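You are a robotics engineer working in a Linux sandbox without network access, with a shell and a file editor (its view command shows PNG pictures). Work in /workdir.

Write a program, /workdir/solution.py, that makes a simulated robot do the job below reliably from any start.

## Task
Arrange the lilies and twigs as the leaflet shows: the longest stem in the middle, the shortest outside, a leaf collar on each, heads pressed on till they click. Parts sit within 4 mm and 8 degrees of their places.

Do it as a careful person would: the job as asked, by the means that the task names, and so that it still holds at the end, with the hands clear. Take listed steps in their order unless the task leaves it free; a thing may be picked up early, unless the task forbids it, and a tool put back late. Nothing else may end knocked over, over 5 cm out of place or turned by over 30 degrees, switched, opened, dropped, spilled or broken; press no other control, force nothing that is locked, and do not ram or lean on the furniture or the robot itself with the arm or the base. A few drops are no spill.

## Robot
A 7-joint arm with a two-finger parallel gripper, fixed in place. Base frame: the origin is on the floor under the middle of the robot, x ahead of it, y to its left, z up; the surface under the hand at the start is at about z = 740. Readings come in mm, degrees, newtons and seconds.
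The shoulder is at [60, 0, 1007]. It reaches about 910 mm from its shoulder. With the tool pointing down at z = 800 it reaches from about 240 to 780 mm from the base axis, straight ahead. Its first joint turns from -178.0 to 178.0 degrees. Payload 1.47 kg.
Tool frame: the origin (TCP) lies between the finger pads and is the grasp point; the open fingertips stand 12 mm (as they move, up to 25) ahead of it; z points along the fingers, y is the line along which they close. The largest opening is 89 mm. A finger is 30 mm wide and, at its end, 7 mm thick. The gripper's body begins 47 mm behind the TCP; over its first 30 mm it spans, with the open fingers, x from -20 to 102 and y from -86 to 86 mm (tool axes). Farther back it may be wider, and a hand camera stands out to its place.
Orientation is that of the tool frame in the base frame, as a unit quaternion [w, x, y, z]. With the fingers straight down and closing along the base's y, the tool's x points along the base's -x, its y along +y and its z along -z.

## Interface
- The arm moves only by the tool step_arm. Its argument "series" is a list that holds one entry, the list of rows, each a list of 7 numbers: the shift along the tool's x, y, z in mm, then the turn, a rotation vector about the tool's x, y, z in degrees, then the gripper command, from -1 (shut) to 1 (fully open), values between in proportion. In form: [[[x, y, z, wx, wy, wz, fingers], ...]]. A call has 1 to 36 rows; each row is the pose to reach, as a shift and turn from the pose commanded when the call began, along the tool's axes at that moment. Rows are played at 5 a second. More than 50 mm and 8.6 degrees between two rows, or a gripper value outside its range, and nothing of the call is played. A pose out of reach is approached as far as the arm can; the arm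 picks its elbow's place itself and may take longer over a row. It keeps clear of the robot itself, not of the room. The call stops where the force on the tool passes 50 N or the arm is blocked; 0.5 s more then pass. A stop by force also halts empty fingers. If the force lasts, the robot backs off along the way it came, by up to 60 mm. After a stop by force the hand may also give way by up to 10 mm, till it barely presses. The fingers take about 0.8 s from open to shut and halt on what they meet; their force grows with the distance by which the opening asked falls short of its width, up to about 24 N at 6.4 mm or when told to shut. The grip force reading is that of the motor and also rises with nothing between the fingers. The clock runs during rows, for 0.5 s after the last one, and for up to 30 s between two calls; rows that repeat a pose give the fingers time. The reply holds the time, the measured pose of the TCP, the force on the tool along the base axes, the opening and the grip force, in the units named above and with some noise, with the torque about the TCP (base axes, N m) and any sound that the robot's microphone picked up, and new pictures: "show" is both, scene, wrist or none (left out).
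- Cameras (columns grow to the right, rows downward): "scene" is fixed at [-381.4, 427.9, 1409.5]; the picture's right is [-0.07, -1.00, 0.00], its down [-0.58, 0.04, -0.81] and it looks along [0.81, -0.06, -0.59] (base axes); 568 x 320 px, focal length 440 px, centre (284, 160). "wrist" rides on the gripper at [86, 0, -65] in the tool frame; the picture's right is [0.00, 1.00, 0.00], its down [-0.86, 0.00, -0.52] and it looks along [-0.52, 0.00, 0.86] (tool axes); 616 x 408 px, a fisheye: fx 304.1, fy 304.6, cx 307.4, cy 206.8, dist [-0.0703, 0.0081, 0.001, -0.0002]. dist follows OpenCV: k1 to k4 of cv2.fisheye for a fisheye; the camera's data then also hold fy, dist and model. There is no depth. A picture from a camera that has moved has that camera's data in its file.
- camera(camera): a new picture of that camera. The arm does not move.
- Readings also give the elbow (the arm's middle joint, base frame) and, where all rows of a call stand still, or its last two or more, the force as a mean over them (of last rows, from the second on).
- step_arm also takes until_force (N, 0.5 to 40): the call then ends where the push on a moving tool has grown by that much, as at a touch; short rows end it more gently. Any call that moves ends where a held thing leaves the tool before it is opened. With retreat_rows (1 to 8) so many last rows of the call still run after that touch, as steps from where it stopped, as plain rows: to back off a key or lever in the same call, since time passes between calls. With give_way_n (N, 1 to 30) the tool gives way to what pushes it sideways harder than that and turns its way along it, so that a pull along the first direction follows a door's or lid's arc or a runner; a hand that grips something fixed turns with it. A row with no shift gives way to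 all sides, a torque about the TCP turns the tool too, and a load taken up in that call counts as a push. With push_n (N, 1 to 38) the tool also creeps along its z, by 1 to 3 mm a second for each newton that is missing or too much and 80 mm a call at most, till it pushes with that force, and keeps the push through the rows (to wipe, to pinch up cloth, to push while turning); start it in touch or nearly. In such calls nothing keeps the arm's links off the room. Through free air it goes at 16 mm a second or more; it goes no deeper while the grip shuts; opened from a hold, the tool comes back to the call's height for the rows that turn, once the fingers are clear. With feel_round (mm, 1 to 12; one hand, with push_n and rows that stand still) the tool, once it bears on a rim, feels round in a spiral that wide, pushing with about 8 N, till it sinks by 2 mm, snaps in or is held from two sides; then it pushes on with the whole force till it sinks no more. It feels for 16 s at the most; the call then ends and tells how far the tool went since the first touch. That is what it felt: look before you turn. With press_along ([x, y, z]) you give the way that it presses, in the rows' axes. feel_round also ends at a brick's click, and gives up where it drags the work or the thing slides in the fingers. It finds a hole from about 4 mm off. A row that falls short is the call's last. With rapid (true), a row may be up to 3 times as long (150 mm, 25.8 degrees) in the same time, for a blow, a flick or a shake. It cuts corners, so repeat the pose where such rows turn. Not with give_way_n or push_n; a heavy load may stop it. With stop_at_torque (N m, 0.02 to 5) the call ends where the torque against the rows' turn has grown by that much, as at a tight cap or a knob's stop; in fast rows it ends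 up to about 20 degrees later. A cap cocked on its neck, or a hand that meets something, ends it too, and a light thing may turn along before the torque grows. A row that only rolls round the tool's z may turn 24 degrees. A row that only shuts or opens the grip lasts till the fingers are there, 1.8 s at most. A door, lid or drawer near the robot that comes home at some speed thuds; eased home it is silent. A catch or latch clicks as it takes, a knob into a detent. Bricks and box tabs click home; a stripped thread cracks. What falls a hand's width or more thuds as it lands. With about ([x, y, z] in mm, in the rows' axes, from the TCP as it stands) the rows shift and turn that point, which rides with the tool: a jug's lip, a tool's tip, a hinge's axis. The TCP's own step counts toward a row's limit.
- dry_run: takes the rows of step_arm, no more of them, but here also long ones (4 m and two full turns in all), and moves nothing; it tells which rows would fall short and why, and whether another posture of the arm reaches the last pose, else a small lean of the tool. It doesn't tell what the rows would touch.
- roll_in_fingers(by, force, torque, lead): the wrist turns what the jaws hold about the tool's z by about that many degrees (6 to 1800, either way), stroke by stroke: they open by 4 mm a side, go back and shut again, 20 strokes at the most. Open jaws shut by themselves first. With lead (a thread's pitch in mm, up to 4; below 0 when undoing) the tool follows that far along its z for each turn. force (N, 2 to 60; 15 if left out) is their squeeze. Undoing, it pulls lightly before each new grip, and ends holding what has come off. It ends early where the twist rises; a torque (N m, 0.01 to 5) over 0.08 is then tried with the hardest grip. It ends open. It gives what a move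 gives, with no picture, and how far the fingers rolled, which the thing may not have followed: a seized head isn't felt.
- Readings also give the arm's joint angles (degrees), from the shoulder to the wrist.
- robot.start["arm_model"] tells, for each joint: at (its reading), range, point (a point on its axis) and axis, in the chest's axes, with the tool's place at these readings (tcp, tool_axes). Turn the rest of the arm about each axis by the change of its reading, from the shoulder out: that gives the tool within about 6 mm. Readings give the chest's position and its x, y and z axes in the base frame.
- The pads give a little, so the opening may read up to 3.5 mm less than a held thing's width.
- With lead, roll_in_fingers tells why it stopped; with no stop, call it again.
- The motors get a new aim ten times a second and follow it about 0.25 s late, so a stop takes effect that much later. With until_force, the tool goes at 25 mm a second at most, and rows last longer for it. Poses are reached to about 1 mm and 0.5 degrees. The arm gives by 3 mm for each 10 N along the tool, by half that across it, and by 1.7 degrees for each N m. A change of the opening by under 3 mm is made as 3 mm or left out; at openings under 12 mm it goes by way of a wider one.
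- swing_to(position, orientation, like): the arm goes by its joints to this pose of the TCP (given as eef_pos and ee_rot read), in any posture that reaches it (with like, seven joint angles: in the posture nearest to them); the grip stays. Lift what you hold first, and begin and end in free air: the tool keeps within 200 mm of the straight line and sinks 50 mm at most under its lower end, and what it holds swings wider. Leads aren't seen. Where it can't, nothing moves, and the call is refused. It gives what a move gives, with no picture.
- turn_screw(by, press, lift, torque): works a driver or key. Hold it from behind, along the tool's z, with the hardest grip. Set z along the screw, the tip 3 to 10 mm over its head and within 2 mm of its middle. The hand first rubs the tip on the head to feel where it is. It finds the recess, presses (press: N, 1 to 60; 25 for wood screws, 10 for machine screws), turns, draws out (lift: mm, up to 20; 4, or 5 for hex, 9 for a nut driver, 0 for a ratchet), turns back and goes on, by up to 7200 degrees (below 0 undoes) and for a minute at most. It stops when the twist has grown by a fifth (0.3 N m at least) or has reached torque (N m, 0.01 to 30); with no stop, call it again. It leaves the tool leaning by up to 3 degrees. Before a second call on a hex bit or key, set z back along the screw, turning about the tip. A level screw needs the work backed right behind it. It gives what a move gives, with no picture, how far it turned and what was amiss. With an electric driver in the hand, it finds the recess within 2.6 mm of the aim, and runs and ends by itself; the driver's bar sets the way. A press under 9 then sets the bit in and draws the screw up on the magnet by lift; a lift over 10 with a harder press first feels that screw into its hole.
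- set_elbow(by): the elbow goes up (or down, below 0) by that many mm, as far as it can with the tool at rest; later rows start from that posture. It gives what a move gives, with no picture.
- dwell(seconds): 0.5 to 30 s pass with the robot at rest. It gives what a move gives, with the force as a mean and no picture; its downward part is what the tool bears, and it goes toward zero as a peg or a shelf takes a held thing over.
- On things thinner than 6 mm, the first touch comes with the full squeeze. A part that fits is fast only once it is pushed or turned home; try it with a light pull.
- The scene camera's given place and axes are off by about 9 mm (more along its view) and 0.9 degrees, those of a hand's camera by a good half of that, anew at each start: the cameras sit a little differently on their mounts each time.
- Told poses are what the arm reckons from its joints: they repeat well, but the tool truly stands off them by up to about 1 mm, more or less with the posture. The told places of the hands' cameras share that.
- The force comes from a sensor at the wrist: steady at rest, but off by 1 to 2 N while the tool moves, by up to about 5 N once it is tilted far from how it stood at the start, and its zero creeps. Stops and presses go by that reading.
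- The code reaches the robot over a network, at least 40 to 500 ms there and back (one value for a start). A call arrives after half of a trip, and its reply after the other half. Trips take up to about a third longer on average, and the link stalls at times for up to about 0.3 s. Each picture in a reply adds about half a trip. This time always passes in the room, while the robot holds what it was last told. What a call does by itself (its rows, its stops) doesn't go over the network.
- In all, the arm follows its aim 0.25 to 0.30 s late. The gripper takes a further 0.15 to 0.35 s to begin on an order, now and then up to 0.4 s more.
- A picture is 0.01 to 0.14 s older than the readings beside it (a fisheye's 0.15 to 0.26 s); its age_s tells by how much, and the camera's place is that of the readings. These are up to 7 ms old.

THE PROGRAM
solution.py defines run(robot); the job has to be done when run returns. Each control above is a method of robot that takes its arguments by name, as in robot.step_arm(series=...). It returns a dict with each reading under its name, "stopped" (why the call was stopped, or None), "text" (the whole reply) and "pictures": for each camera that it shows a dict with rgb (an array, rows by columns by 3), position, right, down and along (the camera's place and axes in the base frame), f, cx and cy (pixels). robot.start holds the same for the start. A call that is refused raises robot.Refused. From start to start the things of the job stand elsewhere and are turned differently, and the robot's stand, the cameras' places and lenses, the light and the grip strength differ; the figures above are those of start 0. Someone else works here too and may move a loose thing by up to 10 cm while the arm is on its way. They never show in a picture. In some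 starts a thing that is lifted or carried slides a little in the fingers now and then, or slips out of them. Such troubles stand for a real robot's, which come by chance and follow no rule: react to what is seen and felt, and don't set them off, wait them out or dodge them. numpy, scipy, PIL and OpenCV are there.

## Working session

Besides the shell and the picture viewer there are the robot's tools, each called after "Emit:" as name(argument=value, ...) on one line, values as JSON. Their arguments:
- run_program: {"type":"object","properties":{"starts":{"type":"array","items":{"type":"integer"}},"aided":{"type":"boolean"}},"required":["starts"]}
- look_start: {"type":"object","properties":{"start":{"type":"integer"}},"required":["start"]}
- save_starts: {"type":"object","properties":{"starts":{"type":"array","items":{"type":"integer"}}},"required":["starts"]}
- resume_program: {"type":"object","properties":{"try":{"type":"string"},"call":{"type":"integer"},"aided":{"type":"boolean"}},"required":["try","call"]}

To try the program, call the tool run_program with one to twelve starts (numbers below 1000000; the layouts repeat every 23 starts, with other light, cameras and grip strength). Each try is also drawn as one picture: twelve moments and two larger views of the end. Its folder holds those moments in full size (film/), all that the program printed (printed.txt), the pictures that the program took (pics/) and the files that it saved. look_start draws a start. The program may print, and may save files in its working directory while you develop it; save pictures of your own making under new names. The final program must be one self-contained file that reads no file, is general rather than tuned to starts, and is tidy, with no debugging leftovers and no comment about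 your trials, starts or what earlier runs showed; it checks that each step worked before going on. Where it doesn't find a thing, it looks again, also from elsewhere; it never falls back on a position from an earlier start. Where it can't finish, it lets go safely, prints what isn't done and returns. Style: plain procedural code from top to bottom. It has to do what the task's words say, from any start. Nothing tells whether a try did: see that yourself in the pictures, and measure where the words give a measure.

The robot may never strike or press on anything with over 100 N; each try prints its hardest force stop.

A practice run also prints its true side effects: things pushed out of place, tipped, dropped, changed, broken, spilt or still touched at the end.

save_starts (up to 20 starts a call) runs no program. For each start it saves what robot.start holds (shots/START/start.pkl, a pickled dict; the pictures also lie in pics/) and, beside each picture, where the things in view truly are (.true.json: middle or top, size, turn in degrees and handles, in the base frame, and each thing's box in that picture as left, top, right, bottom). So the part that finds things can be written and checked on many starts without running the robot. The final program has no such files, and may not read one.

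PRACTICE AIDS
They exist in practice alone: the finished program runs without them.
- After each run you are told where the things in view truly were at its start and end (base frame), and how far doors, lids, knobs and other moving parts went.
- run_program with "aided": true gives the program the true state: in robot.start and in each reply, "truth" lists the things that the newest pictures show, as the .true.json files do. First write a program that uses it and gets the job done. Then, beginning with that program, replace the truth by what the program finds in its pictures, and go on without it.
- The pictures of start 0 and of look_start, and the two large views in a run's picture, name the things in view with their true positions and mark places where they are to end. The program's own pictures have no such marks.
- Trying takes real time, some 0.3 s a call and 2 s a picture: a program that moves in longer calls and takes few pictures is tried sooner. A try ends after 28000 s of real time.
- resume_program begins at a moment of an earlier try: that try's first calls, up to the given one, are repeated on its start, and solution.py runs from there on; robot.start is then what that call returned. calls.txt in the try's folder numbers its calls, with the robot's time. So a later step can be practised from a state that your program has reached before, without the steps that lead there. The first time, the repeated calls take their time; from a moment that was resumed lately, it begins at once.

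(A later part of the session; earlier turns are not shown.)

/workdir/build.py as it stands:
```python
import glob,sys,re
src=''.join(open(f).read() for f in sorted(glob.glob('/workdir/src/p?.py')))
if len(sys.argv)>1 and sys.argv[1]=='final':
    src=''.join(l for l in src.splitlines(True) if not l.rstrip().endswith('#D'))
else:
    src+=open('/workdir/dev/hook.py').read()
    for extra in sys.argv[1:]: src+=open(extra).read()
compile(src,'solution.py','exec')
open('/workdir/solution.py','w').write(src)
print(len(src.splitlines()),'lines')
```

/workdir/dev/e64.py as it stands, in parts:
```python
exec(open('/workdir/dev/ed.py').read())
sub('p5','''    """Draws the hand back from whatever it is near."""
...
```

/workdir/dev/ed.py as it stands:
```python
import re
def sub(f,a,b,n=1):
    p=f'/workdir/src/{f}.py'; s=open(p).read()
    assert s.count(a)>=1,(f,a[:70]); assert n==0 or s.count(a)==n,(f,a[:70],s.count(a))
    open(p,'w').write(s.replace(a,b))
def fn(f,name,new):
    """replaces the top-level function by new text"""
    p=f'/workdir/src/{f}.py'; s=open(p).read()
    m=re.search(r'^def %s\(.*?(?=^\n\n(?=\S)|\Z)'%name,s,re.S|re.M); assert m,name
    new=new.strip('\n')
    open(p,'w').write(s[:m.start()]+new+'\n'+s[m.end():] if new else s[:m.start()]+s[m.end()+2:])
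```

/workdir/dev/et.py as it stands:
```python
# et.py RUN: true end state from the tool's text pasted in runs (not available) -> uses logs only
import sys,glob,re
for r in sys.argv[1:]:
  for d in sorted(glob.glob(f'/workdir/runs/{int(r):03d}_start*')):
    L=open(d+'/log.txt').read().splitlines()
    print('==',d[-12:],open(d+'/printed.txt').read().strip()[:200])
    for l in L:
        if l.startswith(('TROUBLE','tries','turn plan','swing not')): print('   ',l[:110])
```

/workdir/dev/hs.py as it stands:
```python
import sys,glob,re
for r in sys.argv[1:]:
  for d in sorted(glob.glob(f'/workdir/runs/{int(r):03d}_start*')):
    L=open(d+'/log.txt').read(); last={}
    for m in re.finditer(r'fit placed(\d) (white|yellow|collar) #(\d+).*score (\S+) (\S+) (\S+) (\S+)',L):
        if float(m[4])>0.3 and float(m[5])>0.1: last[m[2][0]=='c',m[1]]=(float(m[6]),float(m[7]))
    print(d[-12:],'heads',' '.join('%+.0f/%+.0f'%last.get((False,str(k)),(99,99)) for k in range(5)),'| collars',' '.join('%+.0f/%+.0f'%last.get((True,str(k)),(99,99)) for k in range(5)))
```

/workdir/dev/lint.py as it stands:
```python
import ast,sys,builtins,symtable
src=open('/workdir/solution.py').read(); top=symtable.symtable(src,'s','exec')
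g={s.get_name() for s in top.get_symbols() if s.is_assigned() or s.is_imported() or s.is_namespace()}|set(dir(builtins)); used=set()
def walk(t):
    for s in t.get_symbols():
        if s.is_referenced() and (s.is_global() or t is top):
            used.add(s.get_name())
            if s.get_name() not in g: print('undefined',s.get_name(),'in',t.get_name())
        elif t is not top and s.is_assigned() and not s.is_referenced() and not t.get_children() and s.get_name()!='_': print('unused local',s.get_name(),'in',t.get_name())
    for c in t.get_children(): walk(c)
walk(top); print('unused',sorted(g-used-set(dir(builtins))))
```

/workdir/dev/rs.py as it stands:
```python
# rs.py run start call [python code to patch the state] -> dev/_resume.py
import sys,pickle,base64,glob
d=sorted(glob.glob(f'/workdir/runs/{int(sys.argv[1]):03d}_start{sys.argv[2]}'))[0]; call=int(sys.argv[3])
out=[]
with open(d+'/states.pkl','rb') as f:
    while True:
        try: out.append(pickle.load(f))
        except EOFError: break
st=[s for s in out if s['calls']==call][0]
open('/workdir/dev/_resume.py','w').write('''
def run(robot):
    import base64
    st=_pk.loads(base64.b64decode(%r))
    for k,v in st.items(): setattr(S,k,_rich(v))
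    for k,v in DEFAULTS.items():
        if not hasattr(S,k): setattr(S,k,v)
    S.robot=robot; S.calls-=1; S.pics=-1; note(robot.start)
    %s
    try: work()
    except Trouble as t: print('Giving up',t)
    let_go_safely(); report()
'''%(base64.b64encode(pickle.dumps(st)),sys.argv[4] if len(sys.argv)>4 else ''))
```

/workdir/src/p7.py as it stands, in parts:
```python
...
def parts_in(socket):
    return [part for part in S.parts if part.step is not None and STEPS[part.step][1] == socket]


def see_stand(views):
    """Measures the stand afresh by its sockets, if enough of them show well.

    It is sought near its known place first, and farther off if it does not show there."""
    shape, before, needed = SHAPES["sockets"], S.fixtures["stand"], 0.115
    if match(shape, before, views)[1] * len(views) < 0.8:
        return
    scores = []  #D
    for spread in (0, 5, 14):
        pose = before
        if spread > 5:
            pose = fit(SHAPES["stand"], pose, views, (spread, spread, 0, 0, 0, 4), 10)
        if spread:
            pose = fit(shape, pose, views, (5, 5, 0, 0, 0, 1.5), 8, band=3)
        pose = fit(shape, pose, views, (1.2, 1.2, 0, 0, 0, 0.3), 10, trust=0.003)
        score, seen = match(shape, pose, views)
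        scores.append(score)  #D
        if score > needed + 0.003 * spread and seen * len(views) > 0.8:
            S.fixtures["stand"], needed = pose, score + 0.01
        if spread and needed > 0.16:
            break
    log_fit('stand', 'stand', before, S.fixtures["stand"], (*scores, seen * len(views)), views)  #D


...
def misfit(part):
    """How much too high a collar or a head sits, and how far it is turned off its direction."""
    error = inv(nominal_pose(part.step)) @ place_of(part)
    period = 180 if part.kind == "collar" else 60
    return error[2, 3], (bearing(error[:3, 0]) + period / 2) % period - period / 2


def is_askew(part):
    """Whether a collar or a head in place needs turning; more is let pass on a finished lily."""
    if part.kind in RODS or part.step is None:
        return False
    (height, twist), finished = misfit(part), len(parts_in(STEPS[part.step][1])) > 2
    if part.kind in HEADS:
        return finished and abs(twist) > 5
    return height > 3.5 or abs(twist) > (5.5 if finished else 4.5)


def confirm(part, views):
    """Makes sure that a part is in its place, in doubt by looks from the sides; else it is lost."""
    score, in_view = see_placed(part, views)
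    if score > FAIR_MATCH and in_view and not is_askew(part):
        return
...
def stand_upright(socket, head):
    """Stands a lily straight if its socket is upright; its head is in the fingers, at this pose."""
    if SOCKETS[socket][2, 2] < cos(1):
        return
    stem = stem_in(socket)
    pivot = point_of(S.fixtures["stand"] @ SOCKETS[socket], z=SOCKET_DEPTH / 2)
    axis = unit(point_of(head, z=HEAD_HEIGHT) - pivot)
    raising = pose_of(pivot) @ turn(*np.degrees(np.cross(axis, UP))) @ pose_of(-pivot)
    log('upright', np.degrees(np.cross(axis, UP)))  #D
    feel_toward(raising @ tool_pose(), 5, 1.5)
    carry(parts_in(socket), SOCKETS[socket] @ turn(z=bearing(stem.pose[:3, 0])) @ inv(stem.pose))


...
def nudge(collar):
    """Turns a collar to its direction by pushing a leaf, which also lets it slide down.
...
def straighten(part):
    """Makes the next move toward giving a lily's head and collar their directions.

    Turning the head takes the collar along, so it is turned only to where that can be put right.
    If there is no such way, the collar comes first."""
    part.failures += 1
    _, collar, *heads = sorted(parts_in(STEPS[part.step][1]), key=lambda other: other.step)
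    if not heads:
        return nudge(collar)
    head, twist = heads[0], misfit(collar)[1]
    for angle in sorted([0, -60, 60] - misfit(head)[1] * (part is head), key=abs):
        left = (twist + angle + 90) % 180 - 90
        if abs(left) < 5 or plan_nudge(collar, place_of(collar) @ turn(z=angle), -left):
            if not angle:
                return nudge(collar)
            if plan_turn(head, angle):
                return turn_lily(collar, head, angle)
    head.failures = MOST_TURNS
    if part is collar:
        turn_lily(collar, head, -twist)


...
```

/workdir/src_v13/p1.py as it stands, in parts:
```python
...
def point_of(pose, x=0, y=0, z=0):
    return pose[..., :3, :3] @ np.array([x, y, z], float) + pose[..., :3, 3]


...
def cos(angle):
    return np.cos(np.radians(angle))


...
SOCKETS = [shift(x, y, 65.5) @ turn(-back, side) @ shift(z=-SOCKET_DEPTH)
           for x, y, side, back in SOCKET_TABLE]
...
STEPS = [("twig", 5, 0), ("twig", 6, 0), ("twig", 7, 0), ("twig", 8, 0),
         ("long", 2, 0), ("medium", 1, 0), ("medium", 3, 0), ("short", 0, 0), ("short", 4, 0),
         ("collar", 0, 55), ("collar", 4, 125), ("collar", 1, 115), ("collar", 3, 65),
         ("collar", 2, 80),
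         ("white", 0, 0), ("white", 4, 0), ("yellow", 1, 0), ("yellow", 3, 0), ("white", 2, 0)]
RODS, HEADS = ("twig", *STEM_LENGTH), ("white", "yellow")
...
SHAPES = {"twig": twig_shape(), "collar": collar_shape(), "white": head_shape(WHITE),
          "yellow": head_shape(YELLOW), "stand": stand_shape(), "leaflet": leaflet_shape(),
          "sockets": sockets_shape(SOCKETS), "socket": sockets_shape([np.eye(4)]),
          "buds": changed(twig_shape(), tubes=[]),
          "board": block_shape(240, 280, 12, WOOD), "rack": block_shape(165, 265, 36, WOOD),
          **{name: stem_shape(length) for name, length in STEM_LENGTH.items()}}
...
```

```bash
cd /workdir && cat > dev/e65.py <<'EOF'
exec(open('/workdir/dev/ed.py').read())
fn('p7','is_askew','''
def is_askew(part):
    """Whether a collar or a head in place needs turning, or its lily leans in an upright socket.

    A little more is let pass for the collar of a finished lily, which is hard to reach."""
    if part.kind in RODS or part.step is None:
        return False
    socket, (height, twist) = STEPS[part.step][1], misfit(part)
    finished = len(parts_in(socket)) > 2
    if part.kind == "collar":
        return height > 3.5 or abs(twist) > (5.5 if finished else 4.5)
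    aside = norm(point_of(inv(SOCKETS[socket]) @ part.pose, z=SHAPES[part.kind].middle)[:2])
    return finished and (abs(twist) > 5 or is_upright(socket) and aside > 2.8)
''')
sub('p7','''def see_stand(views):''','''def is_upright(socket):
    return SOCKETS[socket][2, 2] > cos(1)


def see_stand(views):''')
sub('p7','    if SOCKETS[socket][2, 2] < cos(1):\n','    if not is_upright(socket):\n')
sub('p7','''            if not angle:
                return nudge(collar)''','''            if part is collar and not angle:
                return nudge(collar)''')
EOF
python dev/e65.py && grep -n "=== step 19" runs/043_start210/log.txt && python dev/rs.py 43 210 619 && python build.py dev/_resume.py && python dev/lint.py | grep -v "unused local"; awk 'length>100 && !/#D/' src/*.py
```

```text
414:=== step 19 [] call 619 t 1574 real 1208
2907 lines
unused ['log_grasps', 'run', 'stem_shape']
```

Emit:
resume_program(try="043_start210", call=619)

```text
start 210: the program ran to its end; ended at 1651 s after 29 calls; force stops 0; side effects: none; picture: runs/044_start210/film.png
truly, at the start (base frame, mm): wooden flower stand middle [457.0, 412.0, 773.0], turned 137.0 degrees; short green stem middle [72.0, 514.0, 796.0], turned -39.0 degrees; green leaf collar middle [277.0, 223.0, 755.0], turned -177.0 degrees; medium green stem middle [109.0, 561.0, 808.0], turned -39.0 degrees; green leaf collar middle [595.0, 401.0, 755.0], turned 133.0 degrees; long green stem middle [156.0, 523.0, 821.0], turned -39.0 degrees; green leaf collar middle [472.0, 237.0, 755.0], turned 174.0 degrees; medium green stem middle [165.0, 439.0, 808.0], turned -39.0 degrees; green leaf collar middle [642.0, 175.0, 767.0], turned -39.0 degrees; short green stem middle [119.0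, 476.0, 796.0], turned -39.0 degrees; green leaf collar middle [532.0, 96.0, 767.0], turned 163.0 degrees; brown willow twig middle [170.0, 609.0, 852.0], turned -39.0 degrees; brown willow twig middle [241.0, 553.0, 852.0], turned -39.0 degrees; brown willow twig middle [220.0, 671.0, 852.0], turned -39.0 degrees; brown willow twig middle [290.0, 615.0, 852.0], turned -39.0 degrees; white lily head middle [852.0, 26.0, 755.0], turned 135.0 degrees
truly, at the end (base frame, mm): wooden flower stand middle [457.0, 412.0, 773.0], turned 137.0 degrees; short green stem middle [574.0, 334.0, 827.0], turned -77.0 degrees; green leaf collar middle [417.0, 480.0, 866.0], turned -159.0 degrees; medium green stem middle [420.0, 477.0, 840.0], turned -53.0 degrees; green leaf collar middle [472.0, 428.0, 891.0], turned -143.0 degrees; green leaf collar middle [368.0, 525.0, 840.0], turned -101.0 degrees; medium green stem middle [525.0, 379.0, 840.0], turned -83.0 degrees; green leaf collar middle [577.0, 331.0, 840.0], turned 13.0 degrees; short green stem middle [371.0, 523.0, 827.0], turned -54.0 degrees; green leaf collar middle [528.0, 377.0, 866.0], turned -108.0 degrees; brown willow twig middle [456.0, 352.0, 883.0], turned 3.0 degrees; brown willow twig middle [513.0, 300.0, 882.0], turned -9.0 degrees; brown willow twig middle [342.0, 460.0, 882.0], turned -172.0 degrees; brown willow twig middle [398.0, 406.0, 883.0], turned 6.0 degrees; white lily head middle [473.0, 428.0, 947.0], turned -104.0 degrees; yellow lily head middle [412.0, 485.0, 921.0], turned 75.0 degrees
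All twigs, stems, collars and heads are in place.
```

```bash
cd /workdir && sed -n 1,14p runs/044_start210/log.txt | cut -c1-150; rm -rf src_v14; cp -r src src_v14; python build.py
```

```text
=== step 19 [] call 619 t 1574 real 664
turn plan 0.2 60 [ 61.5  49.6 -35.    0.    0. ] cost 41+6
turn plan 0.2 60 [ 61.5  49.6 -35.    0.    0. ] cost 41+6
  fit stand stand #623 p2 d [ 0.  0.  0.  0.  0. -0.] score 0.11 0.11 0.11 1.20 
  fit placed2 white #623 p2 d [-0.6  0.9  0.2 -0.5 -0.  -0. ] score 0.64 0.43 1.16 -0.15 
turn plan 0.2 60 [ 61.5  49.6 -35.    0.    0. ] cost 38+6
gap 49.2 49.6 [0.6, 0.4, 2.6]
upright [-1.3  1.2  0. ]
  fit stand stand #633 p4 d [-0.1  0.1  0.   0.   0.  -0. ] score 0.12 0.12 0.12 1.14 
  fit placed2 white #633 p4 d [-4.9 -2.6 -1.8  1.1 -2.1 -0. ] score 0.57 0.40 -0.41 0.25 
  fit placed2 collar #633 p4 d [ 0.  0. -0.  0. -0. -0.] score 0.00 0.00 0.87 0.15 
  fit placed2 collar #641 p8 d [-1.5  0.1  1.2 -0.1 -1.2  0.4] score 0.89 0.21 2.11 0.57 
=== step 19 [] call 641 t 1630 real 698
  fit placed5 twig #648 p12 d [1.1 0.3 0.  0.4 0.5 0. ] score 0.67 0.84 
2895 lines
```

Emit:
run_program(starts=[208,211,212,213,214,216])

```text
start 208: the program ran to its end; ended at 1671 s after 625 calls; force stops 0; side effects: none; picture: runs/045_start208/film.png
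truly, at the start (base frame, mm): wooden flower stand middle [460.0, -107.0, 773.0], turned -89.0 degrees; short green stem middle [300.0, 230.0, 796.0], turned -80.0 degrees; green leaf collar middle [430.0, -566.0, 755.0], turned 149.0 degrees; medium green stem middle [359.0, 240.0, 808.0], turned -80.0 degrees; green leaf collar middle [282.0, -425.0, 767.0], turned 116.0 degrees; long green stem middle [369.0, 181.0, 821.0], turned -80.0 degrees; green leaf collar middle [433.0, -409.0, 767.0], turned 145.0 degrees; medium green stem middle [320.0, 112.0, 808.0], turned -80.0 degrees; green leaf collar middle [415.0, -480.0, 767.0], turned 28.0 degrees; short green stem middle [310.0, 171.0, 796.0], turned -80.0 degrees; green leaf collar middle [219.0, -325.0, 755.0], turned -147.0 degrees; brown willow twig middle [437.0, 237.0, 852.0], turned -80.0 degrees; brown willow twig middle [452.0, 148.0, 852.0], turned -80.0 degrees; brown willow twig middle [515.0, 250.0, 852.0], turned -80.0 degrees; brown willow twig middle [530.0, 162.0, 852.0], turned -80.0 degrees; white lily head middle [575.0, -354.0, 756.0], turned -60.0 degrees
truly, at the end (base frame, mm): wooden flower stand middle [460.0, -107.0, 773.0], turned -89.0 degrees; green leaf collar middle [437.0, -107.0, 891.0], turned -10.0 degrees; medium green stem middle [436.0, -36.0, 840.0], turned -122.0 degrees; green leaf collar middle [436.0, -32.0, 866.0], turned 27.0 degrees; long green stem middle [437.0, -107.0, 853.0], turned -109.0 degrees; green leaf collar middle [441.0, -250.0, 840.0], turned 35.0 degrees; medium green stem middle [439.0, -179.0, 840.0], turned -167.0 degrees; green leaf collar middle [434.0, 35.0, 840.0], turned 153.0 degrees; green leaf collar middle [439.0, -183.0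, 866.0], turned 155.0 degrees; brown willow twig middle [505.0, -146.0, 883.0], turned -55.0 degrees; brown willow twig middle [501.0, 11.0, 882.0], turned -72.0 degrees; brown willow twig middle [506.0, -223.0, 882.0], turned -77.0 degrees; brown willow twig middle [503.0, -65.0, 883.0], turned -45.0 degrees; white lily head middle [441.0, -262.0, 895.0], turned -151.0 degrees; yellow lily head middle [436.0, -24.0, 921.0], turned 91.0 degrees; white lily head middle [434.0, 46.0, 895.0], turned -24.0 degrees
All twigs, stems, collars and heads are in place.

start 211: the program ran to its end; ended at 1873 s after 671 calls; force stops 0; side effects: none; picture: runs/045_start211/film.png
truly, at the start (base frame, mm): wooden flower stand middle [437.0, -43.0, 773.0], turned -90.0 degrees; short green stem middle [320.0, 370.0, 796.0], turned -105.0 degrees; green leaf collar middle [326.0, -177.0, 755.0], turned 159.0 degrees; medium green stem middle [378.0, 355.0, 808.0], turned -105.0 degrees; green leaf collar middle [403.0, -517.0, 755.0], turned -15.0 degrees; long green stem middle [363.0, 297.0, 821.0], turned -105.0 degrees; green leaf collar middle [527.0, -86.0, 755.0], turned -95.0 degrees; medium green stem middle [290.0, 254.0, 808.0], turned -105.0 degrees; green leaf collar middle [319.0, -440.0, 767.0], turned 16.0 degrees; short green stem middle [305.0, 312.0, 796.0], turned -105.0 degrees; green leaf collar middle [588.0, -289.0, 755.0], turned 97.0 degrees; brown willow twig middle [447.0, 319.0, 852.0], turned -105.0 degrees; brown willow twig middle [425.0, 232.0, 852.0], turned -105.0 degrees; brown willow twig middle [524.0, 299.0, 852.0], turned -105.0 degrees; brown willow twig middle [502.0, 212.0, 852.0], turned -105.0 degrees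; white lily head middle [223.0, -101.0, 753.0], turned 54.0 degrees
truly, at the end (base frame, mm): wooden flower stand middle [437.0, -43.0, 773.0], turned -90.0 degrees; green leaf collar middle [415.0, -43.0, 891.0], turned -9.0 degrees; green leaf collar middle [415.0, -186.0, 840.0], turned -146.0 degrees; long green stem middle [415.0, -43.0, 853.0], turned -149.0 degrees; green leaf collar middle [414.0, 99.0, 840.0], turned -34.0 degrees; medium green stem middle [415.0, -116.0, 840.0], turned -147.0 degrees; green leaf collar middle [415.0, 32.0, 866.0], turned -155.0 degrees; green leaf collar middle [415.0, -120.0, 866.0], turned -23.0 degrees; brown willow twig middle [480.0, 74.0, 882.0], turned 138.0 degrees; brown willow twig middle [481.0, -160.0, 882.0], turned 106.0 degrees; brown willow twig middle [482.0, -83.0, 883.0], turned 123.0 degrees; brown willow twig middle [482.0, -4.0, 883.0], turned 139.0 degrees; white lily head middle [415.0, -43.0, 947.0], turned 89.0 degrees; yellow lily head middle [415.0, 40.0, 921.0], turned 29.0 degrees; white lily head middle [415.0, -198.0, 895.0], turned -150.0 degrees; yellow lily head middle [415.0, -126.0, 921.0], turned 153.0 degrees
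All twigs, stems, collars and heads are in place.

start 212: the program ran to its end; ended at 2046 s after 679 calls; force stops 0; side effects: none; picture: runs/045_start212/film.png
truly, at the start (base frame, mm): wooden flower stand middle [364.0, -133.0, 773.0], turned -69.0 degrees; short green stem middle [356.0, 280.0, 796.0], turned -108.0 degrees; green leaf collar middle [445.0, -648.0, 755.0], turned -84.0 degrees; medium green stem middle [413.0, 262.0, 808.0], turned -108.0 degrees; green leaf collar middle [569.0, -228.0, 755.0], turned 89.0 degrees; long green stem middle [395.0, 204.0, 821.0], turned -108.0 degrees; green leaf collar middle [298.0, -465.0, 755.0], turned 41.0 degrees; medium green stem middle [319.0, 165.0, 808.0], turned -108.0 degrees; green leaf collar middle [644.0, -493.0, 755.0], turned -22.0 degrees; short green stem middle [337.0, 223.0, 796.0], turned -108.0 degrees; green leaf collar middle [599.0, -147.0, 755.0], turned 23.0 degrees; brown willow twig middle [480.0, 223.0, 852.0], turned -108.0 degrees; brown willow twig middle [453.0, 137.0, 852.0], turned -108.0 degrees; brown willow twig middle [556.0, 199.0, 852.0], turned -108.0 degrees; brown willow twig middle [529.0, 113.0, 852.0], turned -108.0 degrees; white lily head middle [590.0, -335.0, 756.0], turned -58.0 degrees
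truly, at the end (base frame, mm): wooden flower stand middle [364.0, -133.0, 773.0], turned -69.0 degrees; short green stem middle [294.0, -11.0, 827.0], turned 122.0 degrees; green leaf collar middle [393.0, -274.0, 840.0], turned 54.0 degrees; green leaf collar middle [342.0, -141.0, 891.0], turned 13.0 degrees; long green stem middle [343.0, -141.0, 853.0], turned -173.0 degrees; green leaf collar middle [316.0, -71.0, 866.0], turned 46.0 degrees; green leaf collar middle [370.0, -212.0, 866.0], turned -7.0 degrees; green leaf collar middle [293.0, -8.0, 840.0], turned -18.0 degrees; brown willow twig middle [420.0, -156.0, 883.0], turned -55.0 degrees; brown willow twig middle [391.0, -78.0, 883.0], turned -60.0 degrees; brown willow twig middle [447.0, -227.0, 882.0], turned -81.0 degrees; brown willow twig middle [364.0, -8.0, 882.0], turned -38.0 degrees; white lily head middle [343.0, -141.0, 947.0], turned -7.0 degrees; yellow lily head middle [314.0, -64.0, 921.0], turned 173.0 degrees; white lily head middle [397.0, -285.0, 895.0], turned 171.0 degrees; yellow lily head middle [372.0, -218.0, 921.0], turned 112.0 degrees
All twigs, stems, collars and heads are in place.

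start 213: the program ran to its end; ended at 2822 s after 998 calls; force stops 0; side effects: lily head0 on the floor; picture: runs/045_start213/film.png
truly, at the start (base frame, mm): wooden flower stand middle [445.0, 390.0, 773.0], turned -41.0 degrees; short green stem middle [86.0, 549.0, 796.0], turned -54.0 degrees; green leaf collar middle [308.0, 327.0, 755.0], turned 114.0 degrees; medium green stem middle [134.0, 585.0, 808.0], turned -54.0 degrees; green leaf collar middle [537.0, 181.0, 767.0], turned -148.0 degrees; long green stem middle [169.0, 536.0, 821.0], turned -54.0 degrees; green leaf collar middle [562.0, 425.0, 755.0], turned 143.0 degrees; medium green stem middle [157.0, 453.0, 808.0], turned -54.0 degrees; green leaf collar middle [414.0, 143.0, 755.0], turned 2.0 degrees; short green stem middle [121.0, 501.0, 796.0], turned -54.0 degrees; green leaf collar middle [802.0, 278.0, 755.0], turned -151.0 degrees; brown willow twig middle [205.0, 616.0, 852.0], turned -54.0 degrees; brown willow twig middle [259.0, 544.0, 852.0], turned -54.0 degrees; brown willow twig middle [269.0, 663.0, 852.0], turned -54.0 degrees; brown willow twig middle [323.0, 591.0, 852.0], turned -54.0 degrees; white lily head middle [579.0, 81.0, 767.0], turned 44.0 degrees
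truly, at the end (base frame, mm): wooden flower stand middle [446.0, 390.0, 773.0], turned -41.0 degrees; green leaf collar middle [374.0, 423.0, 866.0], turned -106.0 degrees; medium green stem middle [485.0, 326.0, 840.0], turned -76.0 degrees; green leaf collar middle [488.0, 324.0, 866.0], turned -154.0 degrees; long green stem middle [428.0, 372.0, 853.0], turned -80.0 degrees; green leaf collar middle [324.0, 467.0, 840.0], turned 15.0 degrees; green leaf collar middle [538.0, 280.0, 840.0], turned -100.0 degrees; short green stem middle [535.0, 282.0, 827.0], turned -94.0 degrees; green leaf collar middle [427.0, 371.0, 891.0], turned -141.0 degrees; brown willow twig middle [505.0, 398.0, 883.0], turned -11.0 degrees; brown willow twig middle [444.0, 450.0, 883.0], turned 55.0 degrees; brown willow twig middle [562.0, 346.0, 882.0], turned -61.0 degrees; brown willow twig middle [387.0, 500.0, 882.0], turned 16.0 degrees; white lily head middle [-77.0, 316.0, 15.0], turned 106.0 degrees; yellow lily head middle [493.0, 319.0, 921.0], turned -162.0 degrees; white lily head middle [546.0, 272.0, 895.0], turned 78.0 degrees
Giving up: the white head is not where it was.
Not done: the white head at socket 3.

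start 214: the program ran to its end; ended at 2098 s after 692 calls; force stops 0; side effects: none; picture: runs/045_start214/film.png
truly, at the start (base frame, mm): wooden flower stand middle [484.0, -197.0, 773.0], turned -91.0 degrees; short green stem middle [442.0, 217.0, 796.0], turned -111.0 degrees; green leaf collar middle [379.0, -356.0, 755.0], turned -57.0 degrees; medium green stem middle [498.0, 195.0, 808.0], turned -111.0 degrees; green leaf collar middle [344.0, -293.0, 755.0], turned -1.0 degrees; long green stem middle [476.0, 139.0, 821.0], turned -111.0 degrees; green leaf collar middle [425.0, -459.0, 767.0], turned 171.0 degrees; medium green stem middle [398.0, 105.0, 808.0], turned -111.0 degrees; green leaf collar middle [326.0, -491.0, 755.0], turned -43.0 degrees; short green stem middle [420.0, 161.0, 796.0], turned -111.0 degrees; green leaf collar middle [636.0, -426.0, 755.0], turned -26.0 degrees; brown willow twig middle [563.0, 151.0, 852.0], turned -111.0 degrees; brown willow twig middle [530.0, 67.0, 852.0], turned -111.0 degrees; brown willow twig middle [637.0, 122.0, 852.0], turned -111.0 degrees; brown willow twig middle [604.0, 39.0, 852.0], turned -111.0 degrees; white lily head middle [339.0, -692.0, 755.0], turned 1.0 degrees
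truly, at the end (base frame, mm): wooden flower stand middle [485.0, -197.0, 773.0], turned -91.0 degrees; green leaf collar middle [461.0, -273.0, 866.0], turned -28.0 degrees; green leaf collar middle [462.0, -197.0, 891.0], turned -11.0 degrees; green leaf collar middle [463.0, -121.0, 866.0], turned 25.0 degrees; medium green stem middle [461.0, -269.0, 840.0], turned 170.0 degrees; green leaf collar middle [464.0, -55.0, 840.0], turned 146.0 degrees; green leaf collar middle [460.0, -339.0, 840.0], turned -146.0 degrees; brown willow twig middle [526.0, -315.0, 882.0], turned -71.0 degrees; brown willow twig middle [528.0, -239.0, 883.0], turned -58.0 degrees; brown willow twig middle [530.0, -81.0, 882.0], turned -44.0 degrees; brown willow twig middle [530.0, -158.0, 883.0], turned -57.0 degrees; white lily head middle [464.0, -43.0, 895.0], turned -150.0 degrees; yellow lily head middle [464.0, -114.0, 921.0], turned 27.0 degrees; white lily head middle [461.0, -197.0, 947.0], turned -152.0 degrees; yellow lily head middle [461.0, -280.0, 921.0], turned 31.0 degrees; white lily head middle [459.0, -351.0, 895.0], turned 152.0 degrees
All twigs, stems, collars and heads are in place.

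start 216: the program ran to its end; ended at 1637 s after 640 calls; force stops 0; side effects: none; picture: runs/045_start216/film.png
truly, at the start (base frame, mm): wooden flower stand middle [388.0, -160.0, 773.0], turned -116.0 degrees; short green stem middle [423.0, 175.0, 796.0], turned -90.0 degrees; green leaf collar middle [218.0, -497.0, 755.0], turned 154.0 degrees; medium green stem middle [483.0, 175.0, 808.0], turned -90.0 degrees; green leaf collar middle [320.0, -600.0, 767.0], turned -84.0 degrees; long green stem middle [483.0, 115.0, 821.0], turned -90.0 degrees; green leaf collar middle [609.0, -503.0, 755.0], turned -55.0 degrees; medium green stem middle [423.0, 55.0, 808.0], turned -90.0 degrees; green leaf collar middle [616.0, -159.0, 755.0], turned 102.0 degrees; short green stem middle [423.0, 115.0, 796.0], turned -90.0 degrees; green leaf collar middle [407.0, -375.0, 767.0], turned -162.0 degrees; brown willow twig middle [559.0, 158.0, 852.0], turned -90.0 degrees; brown willow twig middle [560.0, 68.0, 852.0], turned -90.0 degrees; brown willow twig middle [639.0, 159.0, 852.0], turned -90.0 degrees; brown willow twig middle [639.0, 69.0, 852.0], turned -90.0 degrees; white lily head middle [528.0, -563.0, 766.0], turned 94.0 degrees
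truly, at the end (base frame, mm): wooden flower stand middle [388.0, -160.0, 773.0], turned -116.0 degrees; green leaf collar middle [305.0, -278.0, 840.0], turned 8.0 degrees; medium green stem middle [336.0, -215.0, 840.0], turned -146.0 degrees; green leaf collar middle [430.0, -23.0, 840.0], turned 120.0 degrees; long green stem middle [367.0, -150.0, 853.0], turned -127.0 degrees; green leaf collar middle [367.0, -150.0, 891.0], turned 144.0 degrees; medium green stem middle [399.0, -86.0, 840.0], turned -73.0 degrees; green leaf collar middle [400.0, -82.0, 866.0], turned 178.0 degrees; short green stem middle [307.0, -275.0, 827.0], turned 154.0 degrees; green leaf collar middle [334.0, -218.0, 866.0], turned -51.0 degrees; brown willow twig middle [376.0, -285.0, 882.0], turned -82.0 degrees; brown willow twig middle [409.0, -217.0, 883.0], turned -70.0 degrees; brown willow twig middle [445.0, -144.0, 883.0], turned -59.0 degrees; brown willow twig middle [479.0, -74.0, 882.0], turned -38.0 degrees; white lily head middle [300.0, -289.0, 895.0], turned -55.0 degrees; yellow lily head middle [331.0, -225.0, 921.0], turned 123.0 degrees
All twigs, stems, collars and heads are in place.
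```

```bash
cd /workdir && python dev/et.py 45 | uniq -c | cut -c1-130 | head -60; python dev/hs.py 45; grep -n -e "=== step" -e TROUBLE -e "call .*heard" -e gone runs/045_start213/log.txt | grep -v snap | sed -n 14,50p | cut -c1-150
```

```text
      1 == 045_start208 All twigs, stems, collars and heads are in place.
      1     TROUBLE the white head has been moved 
      1     tries [2, 1, 1, 1, 1, 1, 1, 1, 1, 1, 1, 1, 1, 2, 1, 3, 1, 1, 1, 1]
      1 == 045_start211 All twigs, stems, collars and heads are in place.
      1     TROUBLE the white head cannot be taken as it lies 
      1     tries [3, 1, 1, 1, 1, 1, 1, 1, 1, 1, 1, 1, 1, 1, 1, 1, 1, 2, 3, 1]
      1 == 045_start212 All twigs, stems, collars and heads are in place.
      2     turn plan 1.2 60 [ 61.5  49.6 -45.    0.    0. ] cost 42+6
      1     turn plan 1.2 60 [ 61.5  49.6 -45.    0.    0. ] cost 33+6
      1     tries [1, 1, 1, 1, 1, 1, 1, 1, 1, 1, 2, 1, 1, 1, 1, 1, 1, 2, 1, 4]
      1 == 045_start213 Giving up: the white head is not where it was.
      1 Not done: the white head at socket 3.
      1     TROUBLE the white head slipped out of the fingers 
      5     TROUBLE the white head has been moved 
      3     TROUBLE the white head is not where it was 
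      1     TROUBLE there is no free way to the next place 
      4     TROUBLE the white head is not where it was 
      3     TROUBLE the white head has been moved 
      2     TROUBLE the white head is not where it was 
      1     TROUBLE the white head has been moved 
      1     TROUBLE the white head is not where it was 
      1     TROUBLE no white head can be taken as it lies 
      4     TROUBLE the white head has been moved 
      1     TROUBLE the white head is not where it was 
      2     TROUBLE the white head has been moved 
      2     TROUBLE the white head is not where it was 
      1 == 045_start214 All twigs, stems, collars and heads are in place.
      1     tries [5, 1, 1, 1, 1, 1, 1, 1, 1, 1, 1, 1, 1, 1, 1, 1, 1, 2, 2, 1]
      1 == 045_start216 All twigs, stems, collars and heads are in place.
      1     TROUBLE the white head slipped out of the fingers 
      1     tries [2, 1, 1, 1, 1, 1, 1, 1, 1, 1, 1, 1, 1, 1, 1, 2, 1, 1, 2, 1]
045_start208 heads +1/+5 +0/+0 +3/-2 -0/-2 +1/-2 | collars +3/+5 -0/+2 -0/-1 -1/-2 +1/+0
045_start211 heads +2/-0 +1/-0 +3/-1 +0/+3 +3/+0 | collars +1/-1 +1/+0 +1/+1 +0/+2 +0/-0
045_start212 heads +1/-1 +2/+0 +3/+3 +2/+0 +2/-2 | collars -1/-5 -0/+1 +1/+2 +1/-4 +2/-1
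045_start213 heads -0/-0 -0/-0 +99/+99 -1/+0 -0/-0 | collars -2/-0 -0/-0 -1/-0 -0/-0 -2/-3
045_start214 heads +2/+0 +1/-1 +2/-0 -1/+1 +2/+2 | collars -0/+1 -0/+0 +0/-0 -2/-3 +1/+2
045_start216 heads +0/-2 -1/+0 -0/+3 -1/-0 -1/+0 | collars -2/-0 -1/-0 -2/+0 -2/-0 -2/+1
165:=== step 4 [('long', 2, 0)] call 196 t 547 real 545
180:=== step 5 [('medium', 1, 0)] call 221 t 606 real 587
183:gone white [195.  343.4 775.4]
203:=== step 6 [('medium', 3, 0)] call 243 t 662 real 635
218:=== step 7 [('short', 0, 0)] call 266 t 719 real 685
235:=== step 8 [('short', 4, 0)] call 292 t 776 real 730
251:=== step 9 [('collar', 0, 55)] call 318 t 835 real 776
272:=== step 10 [('collar', 4, 125)] call 344 t 911 real 834
292:=== step 11 [('collar', 1, 115)] call 369 t 988 real 892
296:gone white [190.4 314.2 752.1]
314:=== step 12 [('collar', 3, 65)] call 395 t 1065 real 963
316:gone white [456.2 341.  816.7]
318:TROUBLE the white head has been moved 
319:=== step 12 [('collar', 3, 65)] call 400 t 1083 real 976
337:=== step 13 [('collar', 2, 80)] call 425 t 1148 real 1023
354:=== step 14 [('white', 0, 0)] call 450 t 1212 real 1071
374:=== step 15 [('white', 4, 0)] call 478 t 1279 real 1120
377:gone white [243.1 278.7 759.2]
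379:TROUBLE the white head has been moved 
380:=== step 15 [('white', 4, 0)] call 482 t 1291 real 1127
382:gone white [337.  421.3 803.3]
389:TROUBLE the white head has been moved 
390:=== step 15 [('white', 4, 0)] call 487 t 1310 real 1142
393:gone white [317.9 608.1 787.1]
397:TROUBLE the white head has been moved 
398:=== step 15 [('white', 4, 0)] call 493 t 1328 real 1153
418:=== step 16 [('yellow', 1, 0)] call 521 t 1400 real 1205
438:=== step 17 [('yellow', 3, 0)] call 549 t 1468 real 1256
456:=== step 18 [('white', 2, 0)] call 580 t 1552 real 1316
461:TROUBLE the white head is not where it was 
462:=== step 18 [('white', 2, 0)] call 589 t 1584 real 1337
476:TROUBLE the white head is not where it was 
477:=== step 18 [('white', 2, 0)] call 600 t 1619 real 1367
485:TROUBLE the white head is not where it was 
486:=== step 18 [('white', 2, 0)] call 615 t 1656 real 1389
509:TROUBLE there is no free way to the next place 
510:=== step 3 [('twig', 8, 0)] call 643 t 1741 real 1444
```

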